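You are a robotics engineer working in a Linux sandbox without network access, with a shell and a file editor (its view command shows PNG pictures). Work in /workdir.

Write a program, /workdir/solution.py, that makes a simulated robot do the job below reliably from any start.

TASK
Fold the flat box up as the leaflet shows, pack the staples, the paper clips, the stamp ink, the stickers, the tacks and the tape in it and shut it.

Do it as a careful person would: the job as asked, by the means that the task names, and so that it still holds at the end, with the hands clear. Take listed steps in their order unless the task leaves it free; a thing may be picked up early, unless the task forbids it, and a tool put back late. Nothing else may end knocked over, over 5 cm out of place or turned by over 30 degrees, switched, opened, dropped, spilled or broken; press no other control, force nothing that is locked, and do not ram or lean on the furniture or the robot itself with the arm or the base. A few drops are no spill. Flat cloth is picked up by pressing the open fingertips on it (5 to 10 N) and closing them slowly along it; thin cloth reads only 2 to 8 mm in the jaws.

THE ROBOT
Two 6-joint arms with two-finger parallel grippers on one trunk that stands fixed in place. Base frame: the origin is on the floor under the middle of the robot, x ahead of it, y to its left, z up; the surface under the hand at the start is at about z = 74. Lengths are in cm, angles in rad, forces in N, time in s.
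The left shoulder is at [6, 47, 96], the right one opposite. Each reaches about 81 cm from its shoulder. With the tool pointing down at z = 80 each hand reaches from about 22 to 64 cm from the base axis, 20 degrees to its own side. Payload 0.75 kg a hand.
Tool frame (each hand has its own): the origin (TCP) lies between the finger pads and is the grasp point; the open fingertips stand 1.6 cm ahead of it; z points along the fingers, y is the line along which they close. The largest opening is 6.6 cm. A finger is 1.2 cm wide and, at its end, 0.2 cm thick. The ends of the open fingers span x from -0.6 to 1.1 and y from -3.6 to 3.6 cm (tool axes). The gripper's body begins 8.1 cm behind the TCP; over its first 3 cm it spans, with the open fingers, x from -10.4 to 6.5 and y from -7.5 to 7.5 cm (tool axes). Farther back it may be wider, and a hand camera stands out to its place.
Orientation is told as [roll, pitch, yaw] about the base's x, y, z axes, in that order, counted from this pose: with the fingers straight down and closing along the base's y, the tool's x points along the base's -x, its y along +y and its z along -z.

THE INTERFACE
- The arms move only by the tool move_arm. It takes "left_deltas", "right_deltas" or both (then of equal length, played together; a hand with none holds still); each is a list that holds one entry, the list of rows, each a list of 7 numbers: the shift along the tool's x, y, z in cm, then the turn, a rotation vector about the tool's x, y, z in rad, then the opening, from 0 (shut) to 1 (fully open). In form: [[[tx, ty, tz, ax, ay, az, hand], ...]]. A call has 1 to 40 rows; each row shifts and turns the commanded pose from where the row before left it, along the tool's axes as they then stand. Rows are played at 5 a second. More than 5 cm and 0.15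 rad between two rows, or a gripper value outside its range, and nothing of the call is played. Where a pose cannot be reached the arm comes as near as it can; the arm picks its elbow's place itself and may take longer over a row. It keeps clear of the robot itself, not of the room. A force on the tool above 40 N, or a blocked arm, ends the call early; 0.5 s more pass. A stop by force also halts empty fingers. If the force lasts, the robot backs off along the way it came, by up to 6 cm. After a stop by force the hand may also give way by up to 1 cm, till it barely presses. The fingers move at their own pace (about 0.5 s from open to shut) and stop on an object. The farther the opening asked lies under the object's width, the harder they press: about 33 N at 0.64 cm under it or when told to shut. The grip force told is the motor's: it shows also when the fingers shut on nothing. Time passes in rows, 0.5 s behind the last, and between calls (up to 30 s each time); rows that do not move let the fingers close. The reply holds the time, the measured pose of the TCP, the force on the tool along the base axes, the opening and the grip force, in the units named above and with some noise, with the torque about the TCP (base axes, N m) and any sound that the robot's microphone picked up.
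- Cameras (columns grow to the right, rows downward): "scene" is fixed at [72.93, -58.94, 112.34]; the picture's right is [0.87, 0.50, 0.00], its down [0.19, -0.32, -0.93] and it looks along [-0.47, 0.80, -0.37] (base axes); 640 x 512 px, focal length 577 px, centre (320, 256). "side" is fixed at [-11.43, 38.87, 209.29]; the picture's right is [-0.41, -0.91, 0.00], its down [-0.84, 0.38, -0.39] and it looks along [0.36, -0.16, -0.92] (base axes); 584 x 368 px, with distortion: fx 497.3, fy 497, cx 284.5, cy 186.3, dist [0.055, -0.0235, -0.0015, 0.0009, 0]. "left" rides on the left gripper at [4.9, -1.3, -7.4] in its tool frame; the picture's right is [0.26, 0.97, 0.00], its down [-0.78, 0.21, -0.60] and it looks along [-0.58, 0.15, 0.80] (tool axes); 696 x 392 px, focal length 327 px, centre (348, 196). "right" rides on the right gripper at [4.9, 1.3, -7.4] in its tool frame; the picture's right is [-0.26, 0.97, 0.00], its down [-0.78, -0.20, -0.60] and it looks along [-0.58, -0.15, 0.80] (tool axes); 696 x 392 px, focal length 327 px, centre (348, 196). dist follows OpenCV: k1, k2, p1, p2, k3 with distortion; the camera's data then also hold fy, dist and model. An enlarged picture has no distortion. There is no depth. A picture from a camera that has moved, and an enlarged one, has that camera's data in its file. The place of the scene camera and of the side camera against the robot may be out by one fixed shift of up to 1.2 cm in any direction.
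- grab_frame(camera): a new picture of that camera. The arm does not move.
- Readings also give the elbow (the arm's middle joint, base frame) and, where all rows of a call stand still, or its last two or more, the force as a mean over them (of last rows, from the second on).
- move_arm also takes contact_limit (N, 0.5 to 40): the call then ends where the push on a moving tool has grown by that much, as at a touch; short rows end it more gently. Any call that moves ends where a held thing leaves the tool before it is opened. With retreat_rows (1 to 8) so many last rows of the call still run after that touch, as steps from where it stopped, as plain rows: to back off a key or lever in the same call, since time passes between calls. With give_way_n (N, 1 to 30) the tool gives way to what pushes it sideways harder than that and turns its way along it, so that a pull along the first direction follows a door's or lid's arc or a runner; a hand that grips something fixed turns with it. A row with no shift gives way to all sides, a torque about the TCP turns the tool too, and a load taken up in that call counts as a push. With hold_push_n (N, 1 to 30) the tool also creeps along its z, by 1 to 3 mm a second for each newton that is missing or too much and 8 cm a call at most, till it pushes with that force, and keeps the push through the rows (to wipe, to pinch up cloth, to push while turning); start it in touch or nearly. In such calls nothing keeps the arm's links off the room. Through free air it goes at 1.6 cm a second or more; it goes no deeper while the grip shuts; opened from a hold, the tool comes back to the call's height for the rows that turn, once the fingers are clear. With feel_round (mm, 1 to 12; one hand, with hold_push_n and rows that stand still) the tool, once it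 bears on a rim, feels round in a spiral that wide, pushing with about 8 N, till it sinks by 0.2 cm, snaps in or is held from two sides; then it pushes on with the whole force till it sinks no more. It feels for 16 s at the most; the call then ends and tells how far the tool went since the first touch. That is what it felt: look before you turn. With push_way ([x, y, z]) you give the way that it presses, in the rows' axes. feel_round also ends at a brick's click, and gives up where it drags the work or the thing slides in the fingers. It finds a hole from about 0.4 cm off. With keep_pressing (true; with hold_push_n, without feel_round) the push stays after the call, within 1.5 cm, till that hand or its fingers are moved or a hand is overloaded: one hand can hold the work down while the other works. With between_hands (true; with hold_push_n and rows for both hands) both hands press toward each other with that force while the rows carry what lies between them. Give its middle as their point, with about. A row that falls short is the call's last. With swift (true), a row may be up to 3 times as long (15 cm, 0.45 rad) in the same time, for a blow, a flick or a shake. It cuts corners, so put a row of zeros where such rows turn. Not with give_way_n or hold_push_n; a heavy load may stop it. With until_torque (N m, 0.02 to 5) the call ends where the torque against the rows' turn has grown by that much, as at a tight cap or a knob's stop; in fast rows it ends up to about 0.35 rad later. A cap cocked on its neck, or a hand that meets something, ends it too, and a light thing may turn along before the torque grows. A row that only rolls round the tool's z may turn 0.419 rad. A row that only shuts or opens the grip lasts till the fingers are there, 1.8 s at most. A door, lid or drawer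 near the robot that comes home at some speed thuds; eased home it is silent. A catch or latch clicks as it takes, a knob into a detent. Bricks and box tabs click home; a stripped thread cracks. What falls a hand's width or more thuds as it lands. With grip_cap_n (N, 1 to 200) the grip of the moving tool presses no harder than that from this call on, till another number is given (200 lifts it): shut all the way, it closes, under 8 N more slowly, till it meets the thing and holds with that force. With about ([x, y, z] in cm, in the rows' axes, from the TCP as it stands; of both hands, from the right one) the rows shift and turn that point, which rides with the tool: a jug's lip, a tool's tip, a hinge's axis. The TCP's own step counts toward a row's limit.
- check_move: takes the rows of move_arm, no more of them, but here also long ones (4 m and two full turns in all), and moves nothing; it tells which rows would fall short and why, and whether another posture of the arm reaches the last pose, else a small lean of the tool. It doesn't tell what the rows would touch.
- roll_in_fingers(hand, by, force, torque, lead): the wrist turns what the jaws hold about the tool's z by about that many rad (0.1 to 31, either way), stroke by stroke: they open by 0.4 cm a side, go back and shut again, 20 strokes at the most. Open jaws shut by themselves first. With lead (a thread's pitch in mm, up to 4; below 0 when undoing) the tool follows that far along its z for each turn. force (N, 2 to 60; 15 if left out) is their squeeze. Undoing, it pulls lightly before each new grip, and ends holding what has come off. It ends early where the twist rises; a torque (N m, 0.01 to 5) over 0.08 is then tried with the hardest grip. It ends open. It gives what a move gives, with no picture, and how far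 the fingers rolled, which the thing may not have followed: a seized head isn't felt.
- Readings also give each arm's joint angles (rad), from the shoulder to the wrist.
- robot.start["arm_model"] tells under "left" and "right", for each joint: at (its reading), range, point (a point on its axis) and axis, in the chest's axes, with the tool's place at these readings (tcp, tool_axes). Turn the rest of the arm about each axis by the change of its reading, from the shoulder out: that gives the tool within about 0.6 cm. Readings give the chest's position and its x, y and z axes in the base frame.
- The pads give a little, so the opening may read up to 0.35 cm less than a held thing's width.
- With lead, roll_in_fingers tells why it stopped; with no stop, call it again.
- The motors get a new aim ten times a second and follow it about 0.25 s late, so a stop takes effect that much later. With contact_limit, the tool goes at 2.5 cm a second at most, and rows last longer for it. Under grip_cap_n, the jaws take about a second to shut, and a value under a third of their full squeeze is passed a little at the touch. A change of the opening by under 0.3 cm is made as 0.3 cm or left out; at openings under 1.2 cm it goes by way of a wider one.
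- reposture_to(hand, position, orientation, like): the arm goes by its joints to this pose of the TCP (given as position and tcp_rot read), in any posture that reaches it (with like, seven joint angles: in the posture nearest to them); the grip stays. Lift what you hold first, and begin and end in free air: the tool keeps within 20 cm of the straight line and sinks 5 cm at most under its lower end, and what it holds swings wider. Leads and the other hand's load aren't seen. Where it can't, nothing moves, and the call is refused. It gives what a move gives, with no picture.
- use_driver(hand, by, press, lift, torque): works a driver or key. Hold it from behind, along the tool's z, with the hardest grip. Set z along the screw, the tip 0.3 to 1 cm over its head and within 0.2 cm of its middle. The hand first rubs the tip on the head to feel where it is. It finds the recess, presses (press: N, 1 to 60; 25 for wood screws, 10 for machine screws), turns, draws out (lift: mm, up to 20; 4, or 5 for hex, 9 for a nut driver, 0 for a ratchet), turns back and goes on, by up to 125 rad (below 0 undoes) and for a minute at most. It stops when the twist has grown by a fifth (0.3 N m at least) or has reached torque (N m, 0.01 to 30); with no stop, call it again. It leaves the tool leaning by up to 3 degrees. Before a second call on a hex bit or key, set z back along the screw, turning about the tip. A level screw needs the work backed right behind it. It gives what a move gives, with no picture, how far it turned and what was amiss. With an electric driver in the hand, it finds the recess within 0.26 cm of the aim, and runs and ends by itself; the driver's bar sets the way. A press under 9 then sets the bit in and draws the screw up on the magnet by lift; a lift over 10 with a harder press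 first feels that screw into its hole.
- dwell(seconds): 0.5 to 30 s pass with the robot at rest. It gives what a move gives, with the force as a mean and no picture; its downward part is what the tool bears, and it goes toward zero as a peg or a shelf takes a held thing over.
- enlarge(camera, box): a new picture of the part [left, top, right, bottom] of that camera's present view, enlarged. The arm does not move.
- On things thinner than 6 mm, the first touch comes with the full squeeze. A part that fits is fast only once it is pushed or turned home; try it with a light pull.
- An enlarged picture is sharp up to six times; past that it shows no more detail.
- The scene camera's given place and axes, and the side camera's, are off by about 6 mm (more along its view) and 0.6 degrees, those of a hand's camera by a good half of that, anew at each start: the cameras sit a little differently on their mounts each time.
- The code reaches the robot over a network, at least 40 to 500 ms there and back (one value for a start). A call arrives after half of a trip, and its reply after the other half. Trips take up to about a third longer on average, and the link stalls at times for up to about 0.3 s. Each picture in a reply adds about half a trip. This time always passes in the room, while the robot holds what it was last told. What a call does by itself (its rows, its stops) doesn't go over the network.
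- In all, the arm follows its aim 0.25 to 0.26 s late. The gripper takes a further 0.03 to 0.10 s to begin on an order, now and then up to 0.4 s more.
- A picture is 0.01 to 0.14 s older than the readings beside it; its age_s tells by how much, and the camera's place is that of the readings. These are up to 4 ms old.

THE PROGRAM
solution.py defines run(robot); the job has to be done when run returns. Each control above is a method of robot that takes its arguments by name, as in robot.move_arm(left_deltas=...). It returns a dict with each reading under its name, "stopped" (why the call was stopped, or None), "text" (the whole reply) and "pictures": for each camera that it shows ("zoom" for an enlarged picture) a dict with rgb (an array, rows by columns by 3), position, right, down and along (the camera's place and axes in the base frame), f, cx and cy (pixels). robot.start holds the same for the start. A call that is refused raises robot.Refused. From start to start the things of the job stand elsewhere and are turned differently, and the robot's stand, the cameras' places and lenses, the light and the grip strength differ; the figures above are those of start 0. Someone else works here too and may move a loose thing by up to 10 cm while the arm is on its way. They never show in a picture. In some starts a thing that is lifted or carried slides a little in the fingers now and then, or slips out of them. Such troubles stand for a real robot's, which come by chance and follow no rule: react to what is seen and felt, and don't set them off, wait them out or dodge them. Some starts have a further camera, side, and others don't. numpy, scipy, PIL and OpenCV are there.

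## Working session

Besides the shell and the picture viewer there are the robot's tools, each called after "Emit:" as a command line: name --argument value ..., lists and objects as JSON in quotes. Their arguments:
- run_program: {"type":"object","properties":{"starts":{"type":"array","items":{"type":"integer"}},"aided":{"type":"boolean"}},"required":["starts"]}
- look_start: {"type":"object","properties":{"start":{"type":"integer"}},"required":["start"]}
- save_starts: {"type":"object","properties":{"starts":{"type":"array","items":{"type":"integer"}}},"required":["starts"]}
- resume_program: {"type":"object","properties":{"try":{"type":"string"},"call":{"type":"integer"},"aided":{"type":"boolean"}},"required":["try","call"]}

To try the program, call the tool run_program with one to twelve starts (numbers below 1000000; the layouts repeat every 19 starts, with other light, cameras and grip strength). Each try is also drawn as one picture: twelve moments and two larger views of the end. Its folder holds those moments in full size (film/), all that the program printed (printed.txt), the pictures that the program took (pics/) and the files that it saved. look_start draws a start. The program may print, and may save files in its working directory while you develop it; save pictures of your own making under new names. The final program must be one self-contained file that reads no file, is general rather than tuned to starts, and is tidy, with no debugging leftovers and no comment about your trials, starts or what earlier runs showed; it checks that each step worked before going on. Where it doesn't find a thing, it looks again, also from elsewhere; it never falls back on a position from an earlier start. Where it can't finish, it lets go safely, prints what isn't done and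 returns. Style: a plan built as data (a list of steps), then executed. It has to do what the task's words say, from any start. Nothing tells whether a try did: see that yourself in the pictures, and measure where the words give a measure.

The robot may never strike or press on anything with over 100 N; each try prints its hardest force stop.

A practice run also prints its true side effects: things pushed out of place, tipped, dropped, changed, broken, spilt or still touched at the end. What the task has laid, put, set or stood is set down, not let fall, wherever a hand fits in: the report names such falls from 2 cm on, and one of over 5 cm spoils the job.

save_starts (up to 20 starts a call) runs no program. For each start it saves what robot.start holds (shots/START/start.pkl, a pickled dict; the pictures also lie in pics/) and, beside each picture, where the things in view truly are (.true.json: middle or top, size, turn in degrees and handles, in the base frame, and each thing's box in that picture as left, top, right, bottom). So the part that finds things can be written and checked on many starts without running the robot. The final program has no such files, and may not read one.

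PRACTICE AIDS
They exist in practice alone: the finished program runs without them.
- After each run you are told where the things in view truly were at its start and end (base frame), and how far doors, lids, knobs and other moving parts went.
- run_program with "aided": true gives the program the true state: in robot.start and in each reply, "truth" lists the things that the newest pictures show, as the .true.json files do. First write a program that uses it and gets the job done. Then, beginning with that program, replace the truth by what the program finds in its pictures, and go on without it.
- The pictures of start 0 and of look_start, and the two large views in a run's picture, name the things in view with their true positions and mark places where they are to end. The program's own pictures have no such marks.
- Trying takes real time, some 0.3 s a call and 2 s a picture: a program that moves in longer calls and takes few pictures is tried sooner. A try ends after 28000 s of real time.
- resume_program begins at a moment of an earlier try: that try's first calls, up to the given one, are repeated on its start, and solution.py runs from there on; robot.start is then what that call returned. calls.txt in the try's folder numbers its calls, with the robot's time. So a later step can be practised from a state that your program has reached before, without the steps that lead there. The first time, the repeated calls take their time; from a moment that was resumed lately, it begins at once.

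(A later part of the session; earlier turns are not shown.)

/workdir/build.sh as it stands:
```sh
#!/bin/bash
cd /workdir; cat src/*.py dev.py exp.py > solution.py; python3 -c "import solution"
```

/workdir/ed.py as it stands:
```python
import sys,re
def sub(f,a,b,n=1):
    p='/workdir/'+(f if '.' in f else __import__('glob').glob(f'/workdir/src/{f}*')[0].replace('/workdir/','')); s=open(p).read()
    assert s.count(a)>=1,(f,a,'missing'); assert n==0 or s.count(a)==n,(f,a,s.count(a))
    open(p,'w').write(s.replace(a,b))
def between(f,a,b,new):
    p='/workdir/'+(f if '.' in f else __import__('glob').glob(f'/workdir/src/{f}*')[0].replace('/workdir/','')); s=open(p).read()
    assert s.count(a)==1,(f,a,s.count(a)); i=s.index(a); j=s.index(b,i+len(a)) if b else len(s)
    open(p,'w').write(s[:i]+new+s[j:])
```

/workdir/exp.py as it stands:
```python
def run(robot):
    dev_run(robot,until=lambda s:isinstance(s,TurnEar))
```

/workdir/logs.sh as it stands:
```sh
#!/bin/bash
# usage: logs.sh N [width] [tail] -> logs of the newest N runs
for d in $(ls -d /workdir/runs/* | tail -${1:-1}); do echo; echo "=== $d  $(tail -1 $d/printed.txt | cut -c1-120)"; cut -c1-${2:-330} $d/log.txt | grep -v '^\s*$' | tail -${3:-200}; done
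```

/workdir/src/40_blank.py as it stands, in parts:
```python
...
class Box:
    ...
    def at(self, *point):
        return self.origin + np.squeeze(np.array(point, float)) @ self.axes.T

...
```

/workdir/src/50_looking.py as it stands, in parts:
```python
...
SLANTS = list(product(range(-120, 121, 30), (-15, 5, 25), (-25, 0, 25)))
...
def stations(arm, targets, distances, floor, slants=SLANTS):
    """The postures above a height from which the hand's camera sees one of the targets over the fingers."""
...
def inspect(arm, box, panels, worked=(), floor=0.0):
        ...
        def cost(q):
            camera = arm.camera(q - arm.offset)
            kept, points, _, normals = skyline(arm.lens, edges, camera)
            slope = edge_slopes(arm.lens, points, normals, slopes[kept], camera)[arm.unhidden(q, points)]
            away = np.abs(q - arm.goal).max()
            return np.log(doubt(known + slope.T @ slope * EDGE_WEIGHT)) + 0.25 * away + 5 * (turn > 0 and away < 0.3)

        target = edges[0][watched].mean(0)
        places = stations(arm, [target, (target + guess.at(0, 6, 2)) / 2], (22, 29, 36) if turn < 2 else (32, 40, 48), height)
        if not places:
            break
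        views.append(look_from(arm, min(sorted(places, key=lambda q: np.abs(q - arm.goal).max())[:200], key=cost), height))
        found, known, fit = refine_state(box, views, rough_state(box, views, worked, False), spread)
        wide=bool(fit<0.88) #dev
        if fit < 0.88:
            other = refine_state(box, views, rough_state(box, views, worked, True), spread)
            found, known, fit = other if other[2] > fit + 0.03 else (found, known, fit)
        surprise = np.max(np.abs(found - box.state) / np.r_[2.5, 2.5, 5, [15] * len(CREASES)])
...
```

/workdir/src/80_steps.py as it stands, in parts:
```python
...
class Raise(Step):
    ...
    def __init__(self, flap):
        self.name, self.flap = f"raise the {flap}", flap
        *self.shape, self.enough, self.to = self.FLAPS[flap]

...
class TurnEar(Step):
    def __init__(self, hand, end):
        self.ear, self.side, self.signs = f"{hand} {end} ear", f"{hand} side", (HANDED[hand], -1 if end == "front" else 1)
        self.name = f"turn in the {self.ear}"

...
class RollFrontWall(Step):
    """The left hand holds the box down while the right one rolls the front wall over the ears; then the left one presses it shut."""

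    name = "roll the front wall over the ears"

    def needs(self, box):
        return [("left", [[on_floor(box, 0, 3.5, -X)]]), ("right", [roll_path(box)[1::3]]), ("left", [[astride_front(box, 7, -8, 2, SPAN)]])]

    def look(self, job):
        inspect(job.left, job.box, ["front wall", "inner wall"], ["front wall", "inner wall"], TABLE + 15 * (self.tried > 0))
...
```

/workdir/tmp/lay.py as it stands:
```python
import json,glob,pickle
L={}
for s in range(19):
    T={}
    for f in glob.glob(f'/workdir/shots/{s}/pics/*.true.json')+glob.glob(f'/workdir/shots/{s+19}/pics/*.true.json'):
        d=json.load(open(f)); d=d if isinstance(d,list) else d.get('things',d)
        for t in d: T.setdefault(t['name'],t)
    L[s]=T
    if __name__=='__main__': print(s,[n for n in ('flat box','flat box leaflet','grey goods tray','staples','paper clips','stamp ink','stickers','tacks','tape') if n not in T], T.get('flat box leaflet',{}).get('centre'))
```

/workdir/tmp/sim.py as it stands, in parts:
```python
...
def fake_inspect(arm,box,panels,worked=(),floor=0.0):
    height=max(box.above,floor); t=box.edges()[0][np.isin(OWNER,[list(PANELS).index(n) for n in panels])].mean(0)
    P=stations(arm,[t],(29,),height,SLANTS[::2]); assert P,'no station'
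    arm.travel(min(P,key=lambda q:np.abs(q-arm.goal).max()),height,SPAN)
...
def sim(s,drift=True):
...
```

```bash
cd /workdir; python3 - <<'E'
from ed import *
sub('50','''        places = stations(arm, [target, (target + guess.at(0, 6, 2)) / 2], (22, 29, 36) if turn < 2 else (32, 40, 48), height)
''','''        nearest = max(22 if turn < 2 else 31, height - target[2] + 10)
        places = stations(arm, [target, (target + guess.at(0, 6, 2)) / 2], nearest + np.array([0, 7, 14]), height)
''')
sub('tmp/sim.py',"(29,),height,SLANTS[::2]","(max(29,height-t[2]+14),),height,SLANTS")
E
./build.sh; export OMP_NUM_THREADS=1; time timeout 570 python3 tmp/sim.py 0 1 2 3 4 5 6 7 8 9 10 11 12 13 14 15 16 17 18 | sed 's/ over the ears//; s/raise the //; s/turn in the //; s/\. / /g; s/\.\]/]/g' | tr -s ' '
```

```text
0: done t=961 cpu=12 
 left side: [34 31 -7] -> [42 48 -2] m-3.9 -> 3.3 
 right front ear: [44 48 -2] -> [40 48 -6] m-0.2 -> 4.0 
 roll the front wall: [40 48 -6] -> [37 24 -2] m-inf -> 1.5 
 right lid wing: [40 24 -2] -> [38 19 6] m-0.8 -> 4.0 stapl:l[42 13] paper:r[28 -1] paper:l[30 13] stamp:r[28 -1] stamp:l[35 19] stick:r[27 -1] stick:l[41 20] tacks:r[28 -1] tacks:l[29 18] tape:r[27 -1] tape:l[36 14]
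 worst {('right back ear', 'room'): -1.1}
1: done t=906 cpu=10 
 left side: [ 37 34 -13] -> [42 34 -1] m-0.7 -> 4.1 
 roll the front wall: [44 34 -1] -> [37 25 -3] m-inf -> 1.0 stapl:l[44 19] stapl:l[43 19] paper:l[32 20] stamp:r[29 2] stamp:l[37 26] stick:l[43 25] tacks:r[29 1] tacks:l[31 26] tape:r[29 1] tape:l[37 20]
 worst {}
2: done t=971 cpu=14 
 right side: [ 43 17 -11] -> [ 44 34 -12] m-inf -> 2.9 
 left side: [ 41 34 -12] -> [ 45 35 -12] m0.4 -> 3.5 
 roll the front wall: [ 47 35 -12] -> [41 19 -8] m-inf -> 2.4 stapl:r[30 1] stapl:l[46 12] paper:r[29 0] paper:l[35 14] stamp:r[30 1] stamp:l[41 19] stick:r[29 -1] stick:l[47 18] tacks:r[29 0] tacks:l[35 20] tape:r[29 -1] tape:l[41 14]
 worst {}
3: done t=1038 cpu=18 
 right side: [32 21 -1] -> [28 17 -9] m0.4 -> 2.9 
 left side: [23 18 -9] -> [ 37 46 -20] m-5.3 -> 0.2 
 left front ear: [ 39 45 -20] -> [38 45 0] m-0.6 -> 0.7 
 left back ear: [37 45 0] -> [ 36 46 -12] m0.7 -> 1.6 
 roll the front wall: [ 36 46 -12] -> [34 24 6] m-inf -> 1.7 
 left lid wing: [35 24 6] -> [ 31 26 -16] m-4.5 -> 1.1 stapl:r[28 -1] stapl:l[37 18] paper:r[28 -1] paper:l[27 22] stamp:r[28 -1] stamp:l[34 26] stick:r[29 -1] stick:l[39 23] tacks:r[28 -1] tacks:l[28 27] tape:r[29 -1] tape:l[33 20] 
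 stand the back wall up with the lid: [ 33 23 -16] -> [35 17 13] m-4.4 -> 2.3 
 shut the lid: !! TROUBLE the left hand cannot reach [33 25 89]
 worst {('right side', 'room'): -0.6, ('raise the right lid wing', 'room'): -0.2, ('raise the left side', 'room'): -0.2, ('right back ear', 'room'): 0, ('shut the lid', 'room'): -1.8}
4: done t=1011 cpu=15 
 right lid wing: [28 21 12] -> [34 29 4] m0.1 -> 3.3 
 left side: [31 29 4] -> [ 38 47 -19] m-5.0 -> 0.5 
 left front ear: [ 40 46 -19] -> [38 44 0] m-0.2 -> 1.0 
 right front ear: [38 44 -0] -> [34 44 -6] m-0.5 -> 4.0 
 roll the front wall: [34 44 -6] -> [37 24 -2] m-inf -> 1.2 
 left lid wing: [37 24 -2] -> [ 31 24 -16] m0.7 -> 1.1 stapl:r[28 -1] stapl:l[37 17] paper:l[27 20] stamp:r[28 -1] stamp:l[34 24] stick:r[28 -1] stick:l[39 22] tacks:r[28 -1] tacks:l[28 25] tape:r[28 -1] tape:l[32 19] 
 stand the back wall up with the lid: [ 33 21 -16] -> [36 20 9] m-4.4 -> 2.3
 worst {('pack the paper clips', 'room'): -1.4}
5: done t=1004 cpu=15 
 left side: [36 17 6] -> [42 35 -2] m-2.3 -> 3.6 
 right front ear: [44 35 -2] -> [40 36 -6] m0.2 -> 4.0 
 roll the front wall: [41 36 -6] -> [38 21 -2] m-inf -> 1.9 
 right lid wing: [40 21 -2] -> [37 18 4] m-0.6 -> 4.1 stapl:r[30 -2] stapl:l[41 13] paper:r[30 -2] paper:l[30 13] stamp:r[30 -2] stamp:l[35 19] stick:r[30 -2] stick:l[41 18] tacks:r[30 -2] tacks:l[29 18] tape:r[30 -2] tape:l[35 13] 
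 stand the back wall up with the lid: [35 15 4] -> [37 15 11] m0.5 -> 3.8 
 shut the lid: !! TROUBLE the left hand cannot reach [35 23 89]
 worst {('right back ear', 'room'): -0.6}
6: done t=969 cpu=12 
 left side: [34 30 19] -> [42 49 -2] m-2.6 -> 3.9 
 right front ear: [44 49 -2] -> [41 49 -6] m0.4 -> 4.0 
 roll the front wall: [41 49 -6] -> [37 25 -3] m-inf -> 1.1 
 right lid wing: [39 25 -3] -> [37 21 2] m0.2 -> 4.0 stapl:r[32 2] stapl:l[40 16] paper:l[29 16] stamp:r[32 2] stamp:l[34 22] stick:r[33 -1] stick:l[40 21] tacks:r[32 2] tacks:l[29 21] tape:r[33 -1] tape:l[35 16] 
 stand the back wall up with the lid: [35 18 2] -> [37 18 6] m-0.2 -> 2.9
 worst {('right back ear', 'room'): -0.4}
7: FAILED pack the staples: it did not come about t=757 cpu=11 
 right lid wing: [24 5 13] -> [29 8 4] m-2.4 -> 4.1 
 left side: [26 8 4] -> [38 16 -2] m-5.2 -> 0.1 
 right back ear: [40 16 -2] -> [32 20 -2] m-3.0 -> 4.1 
 roll the front wall: [32 20 -2] -> [34 20 6] m-3.0 -> 1.8 
 left lid wing: [35 20 6] -> [36 18 -7] m-4.5 -> 1.7 
 lid flap: [38 18 -7] -> [32 6 -7] m-7.9 -> 4.6 stapl:r[ 26 -13] stapl:r[ 26 -13] stapl:r[ 26 -13] stapl:r[ 26 -13] stapl:r[ 26 -13] stapl:r[ 26 -13] stapl:r[ 26 -13]
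 worst {('right side', 'room'): -1.6, ('raise the right lid wing', 'room'): -2.4, ('raise the left side', 'room'): 0}
8: done t=957 cpu=12 
 left side: [31 29 -6] -> [40 44 0] m-5.0 -> 1.6 
 right back ear: [42 44 -0] -> [36 47 0] m-0.5 -> 4.0 
 roll the front wall: [36 47 -0] -> [36 27 -2] m-inf -> 0.2 
 left lid wing: [36 27 -2] -> [37 40 -2] m0.5 -> 1.6 
 right lid wing: [39 40 -2] -> [36 33 10] m0.6 -> 3.9 stapl:r[29 9] stapl:l[40 28] paper:r[29 9] paper:l[29 26] stamp:r[29 9] stamp:l[34 33] stick:l[39 34] tacks:l[28 32] tape:l[36 28] 
 stand the back wall up with the lid: [34 30 10] -> [37 17 9] m-inf -> 3.2
 worst {('left lid wing', 'room'): -0.8, ('pack the tacks', 'room'): -0.9, ('stand the back wall up with the lid', 'room'): -0.1}
9: done t=950 cpu=12 
 left side: [29 30 18] -> [40 43 0] m-5.2 -> 1.3 
 right back ear: [42 43 0] -> [36 46 1] m-0.8 -> 4.3 
 roll the front wall: [36 46 1] -> [35 27 0] m-inf -> 0.3 
 left lid wing: [35 27 0] -> [37 43 -4] m-2.2 -> 2.0 
 right lid wing: [40 43 -4] -> [36 34 8] m-4.1 -> 3.9 stapl:l[40 29] paper:r[28 2] paper:l[30 28] stamp:l[34 34] stick:r[28 2] stick:l[40 34] tacks:l[28 34] tape:r[32 6] tape:l[34 29] 
 stand the back wall up with the lid: [34 31 8] -> [36 19 13] m-inf -> 2.7
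 worst {('pack the tacks', 'room'): -0.6, ('shut the lid', 'room'): -1.0}
10: done t=966 cpu=13 
 left side: [37 33 6] -> [42 47 0] m-1.4 -> 3.6 
 right back ear: [44 47 0] -> [37 25 -3] m0.6 -> 1.8 
 right lid wing: [40 25 -3] -> [38 19 2] m0.5 -> 4.0 stapl:r[33 -1] stapl:l[41 14] paper:l[30 14] stamp:r[30 0] stamp:l[35 20] stick:l[41 19] tacks:r[30 0] tacks:l[29 20] tape:r[30 -1] tape:l[35 14] 
 stand the back wall up with the lid: [35 16 2] -> [37 16 8] m0.3 -> 3.5
 worst {}
11: done t=929 cpu=12 
 right front ear: [43 24 -3] -> [38 24 -4] m-inf -> 1.8 stapl:r[30 0] stapl:l[43 19] paper:r[30 0] paper:l[32 20] stamp:r[30 0] stamp:l[38 25] stick:r[30 0] stick:l[44 24] tacks:l[32 25] tape:r[31 0] tape:l[38 20]
 worst {}
12: done t=942 cpu=12 
 right front ear: [ 40 22 -16] -> [39 24 -7] m0.5 -> 1.3 stapl:l[45 17] paper:r[28 0] paper:l[33 20] stamp:r[28 1] stamp:l[39 25] stick:r[27 1] stick:l[45 24] tacks:r[30 4] tacks:l[34 25] tape:r[28 1] tape:l[40 20]
 worst {}
13: done t=976 cpu=11 
 right side: [52 32 21] -> [43 43 7] m-inf -> 4.0 
 left side: [41 43 7] -> [44 43 7] m0.4 -> 4.1 
 roll the front wall: [46 44 7] -> [44 20 3] m-inf -> 1.3 stapl:r[40 0] stapl:l[50 14] paper:r[40 0] paper:l[39 14] stamp:r[40 0] stamp:l[44 20] stick:r[40 0] stick:l[50 20] tacks:r[39 -2] tacks:l[38 20] tape:r[40 0] tape:l[45 15]
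 worst {}
14: done t=949 cpu=12 
 left side: [ 26 30 -18] -> [39 49 -5] m-5.3 -> 1.1 
 right back ear: [41 49 -5] -> [35 49 -4] m-0.9 -> 4.1 
 roll the front wall: [35 49 -4] -> [34 28 2] m-inf -> 0.0 
 left lid wing: [35 28 2] -> [37 41 -2] m-3.2 -> 1.1 
 right lid wing: [40 41 -2] -> [34 33 6] m-1.7 -> 4.0 stapl:r[26 3] stapl:l[38 28] paper:r[26 3] paper:l[27 27] stamp:r[26 3] stamp:l[32 33] stick:l[37 33] tacks:l[26 32] tape:l[32 28] 
 stand the back wall up with the lid: [32 30 6] -> [35 22 10] m-inf -> 1.6
 worst {}
15: FAILED left lid wing: there is no room for the hands t=403 cpu=11 
 left side: [29 29 -8] -> [40 44 0] m-5.2 -> 1.2 
 right back ear: [42 44 -0] -> [36 47 0] m-0.8 -> 4.0 
 roll the front wall: [36 47 0] -> [35 26 0] m-inf -> 0.9 
 left lid wing: !! TROUBLE there is no room for the hands !! TROUBLE there is no room for the hands !! TROUBLE there is no room for the hands !! TROUBLE there is no room for the hands !! TROUBLE there is no room for the hands !! TROUBLE there is no room for the hands !! TROUBLE there is no room for the hands !! TROUBLE there is no room for the hands !! TROUBLE there is no room for the hands
 worst {}
16: done t=933 cpu=11 
 left side: [35 33 -4] -> [42 44 -3] m-3.1 -> 3.9 
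 right front ear: [44 44 -3] -> [41 44 -6] m0.5 -> 4.1 
 roll the front wall: [41 44 -6] -> [38 27 -6] m-inf -> 0.0 
 right lid wing: [40 27 -6] -> [37 20 3] m-1.4 -> 4.3 stapl:r[24 1] stapl:l[41 14] paper:r[24 1] paper:l[30 14] stamp:r[23 0] stamp:l[35 20] stick:l[40 20] tacks:l[28 20] tape:l[36 14] 
 stand the back wall up with the lid: [35 17 3] -> [38 18 3] m-0.0 -> 2.8
 worst {('right back ear', 'room'): -0.7, ('pack the tacks', 'room'): -0.1}
17: done t=948 cpu=11 
 left side: [25 29 -6] -> [39 48 -7] m-5.3 -> 1.3 
 right back ear: [41 48 -7] -> [36 48 -7] m-0.5 -> 4.1 
 roll the front wall: [36 48 -7] -> [35 27 0] m-inf -> 0.5 
 left lid wing: [35 27 0] -> [ 32 40 -16] m-2.2 -> 2.1 
 lid flap: [ 32 40 -16] -> [ 32 30 -10] m-5.1 -> 4.3 stapl:r[27 8] stapl:l[37 24] paper:l[27 25] stamp:r[27 8] stamp:l[33 31] stick:l[38 29] tacks:l[26 31] tape:l[32 25] 
 stand the back wall up with the lid: [ 32 28 -10] -> [36 20 11] m-inf -> 2.4
 worst {('right side', 'room'): -1.1, ('pack the tacks', 'room'): -1.7}
18: done t=1017 cpu=11 
 right side: [47 18 -6] -> [45 31 7] m-inf -> 2.4 
 left side: [43 31 7] -> [47 39 -7] m0.7 -> 3.0 
 right front ear: [49 39 -7] -> [ 46 39 -19] m0.5 -> 3.4 
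 roll the front wall: [ 46 39 -19] -> [43 20 -7] m-inf -> 1.8 stapl:r[38 0] stapl:l[48 14] paper:r[38 0] paper:l[37 16] stamp:r[38 0] stamp:l[43 21] stick:r[38 0] stick:l[49 19] tacks:r[35 2] tacks:l[37 22] tape:r[38 0] tape:l[42 15]
 worst {}
real	2m5.088s
user	3m48.847s
sys	0m7.527s
```

```bash
cd /workdir; printf 'def run(robot):\n    dev_run(robot)\n' > exp.py; ./build.sh
```

```text
(no output)
```

Emit:
run_program --starts '[11,14]' --aided true

```text
start 11: the program ran to its end; ended at 863 s after 430 calls; force stops 1, the hardest at 40 N; side effects: none; picture: runs/091_start11/film.png
truly, at the start (base frame, cm): flat box middle [42.7, 23.6, 74.1], turned -3.0 degrees; staples middle [33.3, -20.1, 75.3], turned -22.0 degrees; flat box inside top [42.7, 23.8, 74.3], turned -3.0 degrees; paper clips middle [41.3, -23.9, 75.4], turned -29.0 degrees; stamp ink middle [36.6, -13.1, 75.7], turned -23.0 degrees; stickers middle [44.6, -16.8, 75.3], turned -27.0 degrees; tacks middle [39.9, -6.0, 75.4], turned -20.0 degrees; tape middle [47.9, -9.7, 75.3], turned -28.0 degrees; grey goods tray middle [40.6, -14.9, 74.6], turned -25.0 degrees; flat box left front ear middle [29.3, 13.0, 74.1], turned to -0.0 degrees (shut 90.0, open 0.0); flat box inner wall middle [41.8, 6.4, 74.1], turned to -0.0 degrees (shut 90.0, open 0.0); flat box wall top middle [41.9, 9.3, 74.1], turned to -0.0 degrees (shut 90.0, open 0.0); flat box front wall middle [42.1, 12.3, 74.1], turned to -0.0 degrees (shut 90.0, open 0.0); flat box left side middle [29.9, 24.3, 74.1], turned to 0.0 degrees (shut 90.0, open 0.0); flat box right front ear middle [54.9, 11.7, 74.1], turned to -0.0 degrees (shut 90.0, open 0.0); flat box left back ear middle [30.5, 35.5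, 74.1], turned to 0.0 degrees (shut 90.0, open 0.0)
truly, at the end (base frame, cm): flat box middle [39.0, 27.3, 74.2], turned -4.0 degrees; staples middle [33.3, -20.1, 75.3], turned -22.0 degrees; flat box inside top [39.0, 27.5, 74.3], turned -4.0 degrees; paper clips middle [41.3, -23.9, 75.4], turned -29.0 degrees; stamp ink middle [36.6, -13.1, 75.7], turned -23.0 degrees; stickers middle [44.6, -16.8, 75.3], turned -27.0 degrees; tacks middle [39.9, -6.0, 75.4], turned -20.0 degrees; tape middle [47.9, -9.7, 75.3], turned -28.0 degrees; flat box left back ear middle [31.9, 36.5, 77.3], turned to 84.0 degrees (shut 90.0, open 0.0); flat box left side middle [28.5, 28.0, 76.8], turned to 80.4 degrees (shut 90.0, open 0.0); flat box back wall middle [39.8, 38.6, 74.2], turned to -0.3 degrees (shut 90.0, open 0.0); flat box right back ear middle [47.0, 35.6, 77.0], turned to 80.0 degrees (shut 90.0, open 0.0); flat box left lid wing middle [28.8, 50.5, 74.2], turned to 0.2 degrees (shut 90.0, open 0.0); flat box lid middle [40.5, 49.4, 74.2], turned to 0.2 degrees (shut 90.0, open 0.0); grey goods tray middle [40.6, -14.9, 74.6], turned -25.0 degrees; flat box left front ear middle [30.8, 19.3, 77.3], turned to 85.8 degrees (shut 90.0, open 0.0)
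truly, parts that move: flat box left front ear turns from 90 (shut) to 0 (open) degrees: -0 at the start, -5.1 to 151 on the way, 85.8 at the end; flat box inner wall turns from 90 (shut) to 0 (open) degrees: -0 at the start, -0 to 125.3 on the way, 65.1 at the end; flat box wall top turns from 90 (shut) to 0 (open) degrees: -0 at the start, -0 to 38.5 on the way, 14.5 at the end; flat box front wall turns from 90 (shut) to 0 (open) degrees: -0 at the start, -0.2 to 90.5 on the way, 14.8 at the end; flat box left side turns from 90 (shut) to 0 (open) degrees: 0 at the start, 0 to 137.1 on the way, 80.4 at the end; flat box right front ear turns from 90 (shut) to 0 (open) degrees: -0 at the start, -42.7 to 145.4 on the way, 79.7 at the end; flat box left back ear turns from 90 (shut) to 0 (open) degrees: 0 at the start, -5.1 to 148.8 on the way, 84 at the end; flat box back wall turns from 90 (shut) to 0 (open) degrees: -0 at the start, -1.2 to 0.6 on the way, -0.3 at the end

start 14: the program ran to its end; ended at 434 s after 229 calls; force stops 1, the hardest at 41 N; side effects: none; picture: runs/091_start14/film.png
truly, at the start (base frame, cm): flat box middle [28.2, 28.9, 74.1], turned -18.0 degrees; staples middle [40.4, -17.6, 75.3], turned 46.0 degrees; flat box inside top [28.3, 29.1, 74.3], turned -18.0 degrees; paper clips middle [46.8, -11.6, 75.4], turned 39.0 degrees; stamp ink middle [35.1, -11.8, 75.7], turned 45.0 degrees; stickers middle [41.5, -5.9, 75.3], turned 41.0 degrees; tacks middle [29.8, -6.1, 75.4], turned 48.0 degrees; tape middle [36.2, -0.1, 75.3], turned 40.0 degrees; flat box right side middle [40.4, 25.0, 74.1], turned to 0.0 degrees (shut 90.0, open 0.0); flat box right front ear middle [36.9, 14.3, 74.1], turned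 to -0.0 degrees (shut 90.0, open 0.0); flat box front wall middle [24.7, 18.1, 74.1], turned to -0.0 degrees (shut 90.0, open 0.0); flat box wall top middle [23.8, 15.3, 74.1], turned to -0.0 degrees (shut 90.0, open 0.0); flat box inner wall middle [22.9, 12.5, 74.1], turned to -0.0 degrees (shut 90.0, open 0.0); flat box right back ear middle [43.9, 35.7, 74.1], turned to 0.0 degrees (shut 90.0, open 0.0); flat box leaflet middle [58.7, 34.9, 87.3], turned -95.0 degrees; flat box back wall middle [31.7, 39.7, 74.1], turned to -0.0 degrees (shut 90.0, open 0.0)
truly, at the end (base frame, cm): flat box middle [25.7, 30.2, 74.2], turned -20.0 degrees; staples middle [40.4, -17.6, 75.3], turned 46.0 degrees; flat box inside top [25.7, 30.3, 74.3], turned -20.0 degrees; paper clips middle [46.8, -11.6, 75.4], turned 39.0 degrees; stamp ink middle [35.1, -11.8, 75.7], turned 45.0 degrees; stickers middle [41.5, -5.9, 75.3], turned 41.0 degrees; tacks middle [29.8, -6.1, 75.4], turned 48.0 degrees; tape middle [36.2, -0.1, 75.3], turned 40.0 degrees; flat box right back ear middle [39.5, 37.2, 76.8], turned to -6.1 degrees (shut 90.0, open 0.0); flat box back wall middle [29.4, 40.8, 74.2], turned to -0.0 degrees (shut 90.0, open 0.0); flat box right side middle [35.5, 26.7, 76.8], turned to 84.1 degrees (shut 90.0, open 0.0); flat box lid middle [33.1, 51.0, 74.1], turned to 0.0 degrees (shut 90.0, open 0.0); flat box left back ear middle [17.4, 45.1, 74.2], turned to 0.1 degrees (shut 90.0, open 0.0); flat box right lid wing middle [44.3, 47.4, 74.2], turned to 0.1 degrees (shut 90.0, open 0.0); flat box left lid wing middle [22.1, 55.3, 74.2], turned to 0.0 degrees (shut 90.0, open 0.0); flat box leaflet middle [58.7, 34.9, 87.3], turned -95.0 degrees
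truly, parts that move: flat box right side turns from 90 (shut) to 0 (open) degrees: 0 at the start, 0 to 143.7 on the way, 84.1 at the end; flat box right front ear turns from 90 (shut) to 0 (open) degrees: -0 at the start, -20.7 to -0 on the way, -6.1 at the end; flat box front wall turns from 90 (shut) to 0 (open) degrees: -0 at the start, -0 to 0.2 on the way, 0 at the end; flat box wall top turns from 90 (shut) to 0 (open) degrees: -0 at the start, -0 to -0 on the way, -0 at the end; flat box inner wall turns from 90 (shut) to 0 (open) degrees: -0 at the start, -0 to -0 on the way, -0 at the end; flat box right back ear turns from 90 (shut) to 0 (open) degrees: 0 at the start, -20.6 to 0.1 on the way, -6.1 at the end; flat box back wall turns from 90 (shut) to 0 (open) degrees: -0 at the start, -0 to 0.1 on the way, -0 at the end; flat box left side turns from 90 (shut) to 0 (open) degrees: 0 at the start, 0 to 0.2 on the way, 0.2 at the end
```

```bash
cd /workdir; ./logs.sh 2 260
```

```text
=== /workdir/runs/091_start11  
@0
#0 t=0 find the flat box /0 misfits [0.41 0.45 0.27 0.4  0.61 0.55 0.46 0.43 0.74 0.44 0.93 0.89] [123, 100, 191, 124, 114, 171, 159, 199, 191, 181, 143, 108]
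#34 t=65 find the flat box /1 box=42.5,23.2,-4 gauge [-0.19 -0.37 -0.05] -0.6 err=0.0,0.0,0.0 
@34
#34 t=65 find the leaflet and the tray /0 box=42.5,23.2,-4 err=0.0,0.0,0.0 tray 0.7 40.0 -15.0 153
#44 t=82 find the leaflet and the tray /1 box=42.5,23.2,-4 err=0.0,0.0,0.0 leaflet [60.2 33.7] yaw -4.9 lean 30 true [60.4 33.1] -93.0 true [ 40.  -15.2] -25.0 
@44[fit 0.93 d 0.18 s 0.1] [fit 0.97 d 0.13 s 0.2] 
#48 t=88 raise the right side /0 box=42.5,23.2,-4 err=0.0,-0.0,0.2 RS=3(0) 
  slide [42.53 23.19 -3.58] -> [41. 36.  0.] margin 0.5 -> 2.8
[fit 0.94 d 0.20 s 1.4] [fit 0.97 d 0.11 s 1.4] 
#60 t=107 raise the right side /0 box=40.9,33.9,-7 err=0.0,0.0,0.4 RS=1(0) | press o=6.5 F=22 a=0 h=-0.0 | shut o=5.9 F=24 a=0 h=0.1 | tilt 54 o=5.2 F=35 a=52 h=-0.3
[fit 0.94 d 0.25 s 0.2] [fit 0.96 d 0.14 s 0.2] [fit 0.97 d 0.12 s 0.2] 
#75 t=139 raise the right side /1 box=40.6,34.0,-7 err=0.2,0.1,-0.7 RS=29(26) | press o=6.5 F=23 a=26 h=-0.3 | shut o=6.3 F=24 a=26 h=-0.1 | tilt 110 o=3.4 F=20 a=109 h=-0.1
[fit 0.94 d 0.14 s 0.5] [fit 0.97 d 0.12 s 0.4] 
#92 t=172 raise the right side /2 box=40.0,33.8,-6 err=0.1,-0.1,0.2 RS=59(60) | press o=6.5 F=27 a=60 h=-0.0 | over 143 o=2.2 F=26 a=147 h=-0.3 | held o=2.1 F=27 a=149 h=-0.3 | back o=5.4 F=14 a=86 h=-0.2
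[fit 0.95 d 0.10 s 1.6 wide] [fit 0.94 d 0.08 s 1.9 wide] 
#106 t=202 raise the right side /3 box=39.3,34.0,-7 err=0.1,-0.0,0.3 RS=83(86) 
@106
#106 t=202 raise the right lid wing /0 box=39.3,34.0,-7 err=0.1,-0.0,0.3 RW=0(0) 
@106[fit 0.95 d 0.20 s 0.1] [fit 0.97 d 0.14 s 0.1] [fit 0.97 d 0.11 s 0.1] 
#112 t=212 raise the left side /0 box=39.4,34.0,-7 err=0.1,-0.0,0.4 LS=1(0) | press o=6.5 F=33 a=0 h=0.1 | shut o=5.6 F=25 a=0 h=-0.0 | tilt None o=4.0 F=11 a=0 h=-0.5
[fit 0.97 d 0.18 s 0.3] [fit 0.92 d 0.13 s 0.3] 
#128 t=246 raise the left side /1 box=40.5,33.9,-6 err=0.1,-0.1,0.1 LS=0(0) | press o=6.5 F=32 a=0 h=-0.0 <<#133 stopped in row 1 (left hand): the force on the tool passed its limit at 40 N (the readings are from after the stop); the commanded pose is now the 
[fit 0.96 d 0.19 s 0.4] [fit 0.93 d 0.11 s 0.4] 
#143 t=275 raise the left side /2 box=41.9,33.7,-5 err=0.0,-0.0,0.3 LS=4(1) | press o=6.5 F=36 a=1 h=0.0 | shut o=5.6 F=24 a=1 h=0.0 | tilt 52 o=5.0 F=23 a=52 h=-0.5
[fit 0.90 d 0.30 s 0.6] [fit 0.95 d 0.13 s 0.2] 
#159 t=308 raise the left side /3 box=42.7,33.6,-5 err=-0.1,0.1,0.4 LS=27(26) | press o=6.5 F=31 a=26 h=-0.4 | shut o=6.0 F=20 a=26 h=0.0 | tilt 87 o=4.1 F=13 a=88 h=-0.1
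[fit 0.96 d 0.19 s 0.5] [fit 0.97 d 0.14 s 0.5] [fit 0.97 d 0.12 s 0.5] 
#178 t=345 raise the left side /4 box=43.8,33.5,-4 err=0.1,-0.1,0.3 LS=44(48) | press o=6.5 F=31 a=48 h=-0.0 | over 143 o=1.4 F=20 a=137 h=-0.0 | held o=1.4 F=19 a=137 h=-0.1 | back o=5.2 F=8 a=80 h=-0.6
[fit 0.84 d 0.22 s 0.6 wide] [fit 0.88 d 0.11 s 0.5] 
#194 t=379 raise the left side /5 box=45.1,33.4,-4 err=0.1,0.0,0.1 LS=77(80) 
@194[fit 0.92 d 0.13 s 0.4 wide] [fit 0.95 d 0.10 s 0.4 wide] 
#198 t=386 turn in the left front ear /0 box=45.0,33.3,-4 err=-0.0,-0.1,0.2 LFE=-1(-1) [fit 0.91 d 0.30 s 0.8] [fit 0.96 d 0.19 s 0.8] [fit 0.98 d 0.14 s 0.8] 
#212 t=422 turn in the left front ear /1 box=44.4,34.1,0 err=-0.1,-0.1,0.1 LFE=84(86) 
@212[fit 0.94 d 0.34 s 0.3 wide] [fit 0.95 d 0.11 s 0.1] 
#216 t=430 turn in the left back ear /0 box=44.3,34.1,0 err=-0.1,-0.1,-0.4 LBE=-2(-1) [fit 0.91 d 2.45 s 0.9] [fit 0.95 d 0.26 s 0.9] [fit 0.97 d 0.19 s 1.0] [fit 0.98 d 0.18 s 1.0] 
#232 t=466 turn in the left back ear /1 box=43.4,33.1,-5 err=-0.1,-0.0,-0.0 LBE=81(85) 
@232[fit 0.87 d 0.24 s 1.3 wide] [fit 0.88 d 0.11 s 0.1] 
#236 t=472 turn in the right back ear /0 box=43.4,33.2,-5 err=-0.1,0.0,-0.1 RBE=-26(-26) [fit 0.91 d 0.22 s 2.0 wide] [fit 0.90 d 0.17 s 2.0] [fit 0.93 d 0.15 s 1.9] 
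#250 t=505 turn in the right back ear /1 box=43.9,31.5,5 err=-0.1,0.1,-0.0 RBE=78(80) 
@250[fit 0.94 d 0.18 s 0.4] [fit 0.95 d 0.13 s 0.4] 
#254 t=511 turn in the right front ear /0 box=44.1,31.6,5 err=0.1,0.1,0.5 RFE=-22(-24) 
  slide [44.13 31.56  5.1 ] -> [37.5 25.  -4. ] margin -inf -> 1.6
[fit 0.86 d 0.19 s 0.4 wide] [fit 0.92 d 0.13 s 0.4] [fit 0.95 d 0.12 s 0.4] 
#269 t=536 turn in the right front ear /0 box=37.4,25.0,-4 err=0.1,-0.0,-0.1 RFE=-23 [fit 0.93 d 1.54 s 1.8] [fit 0.97 d 0.21 s 1.8] [fit 0.97 d 0.18 s 1.8] [fit 0.98 d 0.15 s 1.9] 
#285 t=573 turn in the right front ear /1 box=38.2,26.9,-14 err=0.0,0.1,0.2 RFE=76(81) 
@285[fit 0.86 d 0.40 s 0.1 wide] [fit 0.94 d 0.19 s 0.1] [fit 0.95 d 0.16 s 0.1] [fit 0.96 d 0.14 s 0.1] 
#293 t=587 raise the inner wall /0 box=38.3,26.7,-14 err=0.1,-0.2,-0.1 IW=0 | press o=6.6 F=15 a=0 h=-0.1 | shut o=6.1 F=16 a=0 h=-0.0 | tilt 58 o=5.3 F=25 a=37 h=-0.4
[fit 0.95 d 0.22 s 0.8] [fit 0.98 d 0.17 s 0.9] [fit 0.99 d 0.14 s 0.9] 
#311 t=624 raise the inner wall /1 box=38.6,28.5,-14 err=0.0,-0.1,0.2 IW=20(15) 
@311[fit 0.91 d 0.29 s 0.1] [fit 0.97 d 0.20 s 0.1] [fit 0.98 d 0.17 s 0.1] [fit 0.99 d 0.15 s 0.1] 
#319 t=635 roll the front wall over the ears /0 box=38.6,28.4,-14 err=0.1,-0.1,0.1 FW=0(-0) IW=21(15) 
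  slide [ 38.63  28.45 -14.21] -> [38.25 22.   -4.  ] margin -inf -> 1.9
[fit 0.94 d 0.30 s 0.2] [fit 0.96 d 0.18 s 0.2] [fit 0.98 d 0.15 s 0.2] 
#334 t=660 roll the front wall over the ears /0 box=38.0,22.2,-4 err=-0.1,0.0,0.1 FW=1(-0) IW=20(15) <<#344 stopped in row 1 (right hand): the held thing left the tool; the commanded pose is now the measured one>> 
   rolled r tip=[-5.3 -7.2  3.9] F=[ 0 -1  4] o=3.77 db=[0.1 0. ],0 LFE=89 WT=27 FW=87 IW=91 LBE=85 RBE=80 LS=83 
   pinched l tip=[ 7.8 -9.   4.8] F=[-1  1  3] o=1.26 db=[ 0.2 -0.7],0 RFE=90 WT=31 IW=123 FW=90 RS=86 LS=86 [fit 0.89 d 0.49 s 7.9 wide] [fit 0.84 d 0.23 s 6.9 wide] [fit 0.85 d 0.22 s 5.4 wide] [fit 0.79 d 0.17 s 7.6 wide] [fit 0.98 d 0.29 s 5.4] [fit 0.92 d
#369 t=734 roll the front wall over the ears /1 box=38.2,21.5,-4 err=0.0,-0.2,0.2 FW=51(52) IW=136(75) 
   rolled r tip=[-6.1 -8.2  2. ] F=[ 0 -3  3] o=3.66 db=[0.6 4.2],0 IW=112 WT=25 FW=4 LS=81 
   pinched l tip=[ 7.8 -8.9  4.5] F=[-2  3  0] o=0.18 db=[0.2 5.6],0 RFE=80 IW=65 WT=13 FW=13 LFE=86 [fit 0.78 d 1.36 s 6.0 wide] [fit 0.71 d 1.14 s 5.3 wide] [fit 0.59 d 1.94 s 2.2 wide] [fit 0.81 d 1.12 s 5.8 wide] [fit 0.73 d 0.28 s 6.4 wide] [fit 0.78 d 0.
  !! TROUBLE the box is not seen clearly
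[fit 0.80 d 1.85 s 6.0 wide] [fit 0.75 d 0.29 s 6.5 wide] [fit 0.79 d 0.32 s 5.3 wide] [fit 0.78 d 0.32 s 5.6 wide] [fit 0.79 d 0.30 s 5.6 wide] [fit 0.75 d 0.34 s 5.8 wide] 
  !! TROUBLE the box is not seen clearly
[fit 0.74 d 1.86 s 7.5 wide] [fit 0.79 d 1.65 s 7.7 wide] [fit 0.74 d 1.84 s 5.7 wide] [fit 0.98 d 0.47 s 6.0] [fit 0.96 d 0.60 s 5.2] [fit 0.76 d 1.44 s 5.5 wide] 
  !! TROUBLE the box is not seen clearly
FAILED roll the front wall over the ears the box is not seen clearly
t 862.9

=== /workdir/runs/091_start14  
@0
#0 t=0 find the flat box /0 misfits [0.32 0.39 0.19 0.29 0.34 0.27 0.4  0.4  0.78 0.46 0.37 0.26] [88, 76, 76, 118, 100, 96, 148, 124, 107, 105, 102, 104]
#34 t=66 find the flat box /1 box=28.8,28.4,-19 gauge [ 0.64 -0.48 -0.17] -1.5 err=0.0,0.0,0.0 
@34
#34 t=66 find the leaflet and the tray /0 box=28.8,28.4,-19 err=0.0,0.0,0.0 tray 0.67 38.0 -10.0 42
#44 t=81 find the leaflet and the tray /1 box=28.8,28.4,-19 err=0.0,0.0,0.0 leaflet [49.8 34.6] yaw -6.4 lean 30 true [49.9 34.5] -95.0 true [37.9 -9.6] 43.0 
@44[fit 0.95 d 0.18 s 0.1] [fit 0.97 d 0.12 s 0.1] 
#48 t=88 raise the right side /0 box=28.9,28.6,-19 err=0.0,0.2,-0.2 RS=1(0) | press o=6.5 F=24 a=0 h=0.0 | shut o=5.8 F=26 a=0 h=0.2 <<#56 stopped in row 15 (left hand): the force on the tool passed its limit at 41 N (the readings are from after the stop); the
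[fit 0.94 d 0.29 s 1.4] [fit 0.96 d 0.14 s 1.4] [fit 0.97 d 0.14 s 1.3] 
#67 t=124 raise the right side /1 box=28.4,28.8,-19 err=0.1,0.1,0.4 RS=20(19) | press o=6.5 F=28 a=18 h=-0.0 | shut o=6.4 F=29 a=18 h=0.1 | tilt 90 o=4.5 F=13 a=73 h=-1.1
[fit 0.94 d 0.15 s 1.1] [fit 0.97 d 0.13 s 1.1] [fit 0.98 d 0.13 s 1.1] 
#85 t=159 raise the right side /2 box=27.0,29.4,-20 err=-0.0,0.0,-0.0 RS=37(38) | press o=6.5 F=26 a=37 h=0.1 | over 143 o=1.4 F=27 a=142 h=0.1 | held o=1.3 F=26 a=144 h=0.1 | back o=5.2 F=6 a=84 h=0.1
[fit 0.79 d 1.41 s 0.7 wide] [fit 0.89 d 0.10 s 0.5 wide] 
#99 t=191 raise the right side /3 box=26.3,30.0,-21 err=-0.1,0.2,-0.1 RS=81(84) RFE=8(-6) 
@99
#99 t=191 raise the right lid wing /0 box=26.3,30.0,-21 err=-0.1,0.2,-0.1 RW=6(0) RFE=8(-6) 
@99[fit 0.91 d 2.55 s 0.9 wide] [fit 0.94 d 2.55 s 0.9 wide] [fit 0.95 d 1.75 s 0.9 wide] [fit 0.96 d 1.77 s 0.9 wide] [fit 0.89 d 1.45 s 0.5] [fit 0.88 d 1.40 s 0.4] 
  !! TROUBLE the box is not seen clearly
[fit 0.85 d 2.61 s 0.9 wide] [fit 0.87 d 2.58 s 4.3 wide] [fit 0.94 d 2.51 s 0.1] [fit 0.94 d 1.32 s 0.1] [fit 0.96 d 1.26 s 0.2] [fit 0.96 d 1.10 s 0.2] 
  !! TROUBLE the box is not seen clearly
[fit 0.83 d 2.58 s 0.6 wide] [fit 0.93 d 1.35 s 1.1] [fit 0.94 d 1.34 s 1.1] [fit 0.95 d 1.26 s 0.9] [fit 0.95 d 1.19 s 1.3] [fit 0.96 d 1.09 s 1.0] 
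  !! TROUBLE the box is not seen clearly
[fit 0.78 d 2.60 s 0.8 wide] [fit 0.95 d 2.31 s 0.6 wide] [fit 0.91 d 2.47 s 4.1] [fit 0.96 d 2.50 s 4.0] [fit 0.98 d 2.41 s 1.6] [fit 0.93 d 1.56 s 0.3] 
  !! TROUBLE the box is not seen clearly
[fit 0.84 d 2.62 s 0.7 wide] [fit 0.81 d 2.59 s 0.9 wide] [fit 0.93 d 2.34 s 0.7] [fit 0.92 d 2.57 s 5.2] [fit 0.91 d 2.55 s 6.4] [fit 0.94 d 1.44 s 0.1] 
  !! TROUBLE the box is not seen clearly
[fit 0.82 d 2.61 s 0.8 wide] [fit 0.83 d 2.60 s 0.7 wide] [fit 0.94 d 2.19 s 0.9] [fit 0.95 d 2.55 s 5.9] [fit 0.94 d 1.57 s 0.2] [fit 0.95 d 1.04 s 0.2] 
  !! TROUBLE the box is not seen clearly
[fit 0.82 d 2.62 s 0.7 wide] [fit 0.88 d 2.58 s 4.3 wide] [fit 0.93 d 2.51 s 0.2] [fit 0.95 d 1.86 s 0.2] [fit 0.95 d 1.82 s 0.4] [fit 0.96 d 1.65 s 0.6] 
  !! TROUBLE the box is not seen clearly
[fit 0.84 d 2.58 s 0.6 wide] [fit 0.93 d 1.40 s 1.2] [fit 0.94 d 1.51 s 1.8] [fit 0.95 d 1.34 s 1.1] [fit 0.95 d 1.35 s 1.4] [fit 0.96 d 1.23 s 1.1] 
  !! TROUBLE the box is not seen clearly
[fit 0.83 d 2.60 s 0.6 wide] [fit 0.76 d 2.61 s 0.8 wide] [fit 0.90 d 1.21 s 0.4 wide] [fit 0.76 d 1.27 s 0.1 wide] [fit 0.92 d 1.44 s 0.4 wide] [fit 0.94 d 1.69 s 0.8 wide] 
  !! TROUBLE the box is not seen clearly
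[fit 0.84 d 2.58 s 0.5 wide] [fit 0.93 d 1.32 s 0.7] [fit 0.94 d 1.43 s 1.1] [fit 0.95 d 1.31 s 1.1] [fit 0.95 d 1.31 s 1.1] [fit 0.95 d 1.22 s 0.9] 
  !! TROUBLE the box is not seen clearly
FAILED raise the left side the box is not seen clearly
t 433.7
```

```bash
cd /workdir; sed -n 335,356p runs/091_start11/calls.txt | tr '\n' ';'; echo; grep -h "rolled\|pinched\|bear" runs/0[4-8]*/log.txt | tail -12 | cut -c1-200; grep -n "def roll" -A42 src_bak2/*.py | cut -d- -f3- | head -70
```

```text
335 663.7 s move_arm;336 665.3 s move_arm;337 666.7 s move_arm;338 673.2 s move_arm;339 674.6 s move_arm;340 675.6 s move_arm;341 676.6 s move_arm;342 677.6 s move_arm;343 682.6 s move_arm;344 684.8 s move_arm;345 686.4 s move_arm;346 690.2 s move_arm;347 691.6 s move_arm;348 692.6 s move_arm;349 694.2 s move_arm;350 695.7 s move_arm;351 696.7 s move_arm;352 700.5 s dwell;353 701.5 s move_arm;354 708.2 s move_arm;355 709.2 s reposture_to;356 710.4 s move_arm;
src_bak2/65_front.py:22:def roll_path(box, u, lean):
    """The poses in which a leaning hand scoops up the front wall and rolls the inner wall over the ears."""
    wall = Flap(box, (u, -8.65), (0, -1), 5.4)
    wall.sense = -1
    edge = on_inner_wall(0, 20, 5.15)[0]
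    path = [wall.hand(place, -lean, 0, 0) for place in ((edge + 1.5, 2.0), (edge + 1.2, 0.45), (edge - 0.5, 0.45))]
    for state in ((12, 38, 4.0), (30, 48, 3.8), (50, 58, 3.6), (68, 68, 3.5), (80, 80, 3.4), (83, 100, 3.2), (84, 120, 3.0), (85, 135, 2.8)):
        place = on_inner_wall(*state)
        gap = (0.9 - place[0]) / cos(lean) if state[0] > 75 else max(0.0, min(state[0] - 30, 40) / 10)
        path.append(wall.hand(place, -lean, gap / 2, gap))
    return path


# ---------------------------------------------------------------- the lid

def on_lid(wall, bend, along, depth=0.0):
    """Where a spot is (y, z) that lies so far along the lid from its crease and so far off its middle plane, inwards."""
    way = wall + bend
    return np.array([8.65 + 5.4 * cos(wall) + along * cos(way) - depth * sin(way),
                     CARD / 2 + 5.4 * sin(wall) + along * sin(way) + depth * cos(way)])


def behind_lid(box, wall, bend, lean, u=0.0, sense=-1, short=2.5):
    """The pose of a shut hand that carries the lid from behind: by its edge at first, then on its face."""
    way = max(90 - lean, wall + bend)
    place = on_lid(wall, bend, 16.5, -CARD / 2) - short * np.array([cos(way), sin(way)]) + 0.6 * np.array([cos(lean), -sin(lean)]) * sin(way)
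    return box.place(by_tip((u, place[0], max(place[1], 0.8)), rot(X, -lean) @ frame(-Z, sense * X)))


def on_wing(box, s, lift, sense):
    """The pose that pinches a wing's far end while the lid is lifted so far."""
    tilt, hinge = rot(X, lift), np.array([0, 8.65, CARD / 2])
    inward = rot(Y, -s * 7)
    point = hinge + tilt @ ([s * 9.7, 25.0 - 8.65, 0] + inward @ [0, 0, 2.4])
    return box.place(by_tip(point, tilt @ inward @ rot(X, -20) @ frame(-Z, sense * X)))


def on_side(box, s, back=0.0):
    """The pose that pinches a side near the front, leaning out of the lid's way."""
    axes = rot(X, 45) @ frame(-Z, X)
    return box.place(by_tip(np.array([s * 10.2, -3.0, 3.8]) - back * axes[:, 2], axes))
```

```bash
cd /workdir; grep -l "roll_path" runs/*/solution.py | head -12 | tr '\n' ' '; grep -il "click" runs/*/log.txt | tr '\n' ' '; for r in $(grep -l "roll_path(" runs/0[4-6]*/solution.py | head -20); do d=$(dirname $r); if sed -n '/^def run(/,$p' $r | grep -q roll_path; then echo $d; fi; done
```

```text
runs/058_start11/solution.py runs/059_start11/solution.py runs/060_start11/solution.py runs/061_start11/solution.py runs/062_start11/solution.py runs/063_start11/solution.py runs/064_start11/solution.py runs/065_start11/solution.py runs/066_start11/solution.py runs/067_start11/solution.py runs/068_start11/solution.py runs/069_start11/solution.py runs/074_start11/log.txt runs/058_start11
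runs/059_start11
runs/065_start11
runs/066_start11
```

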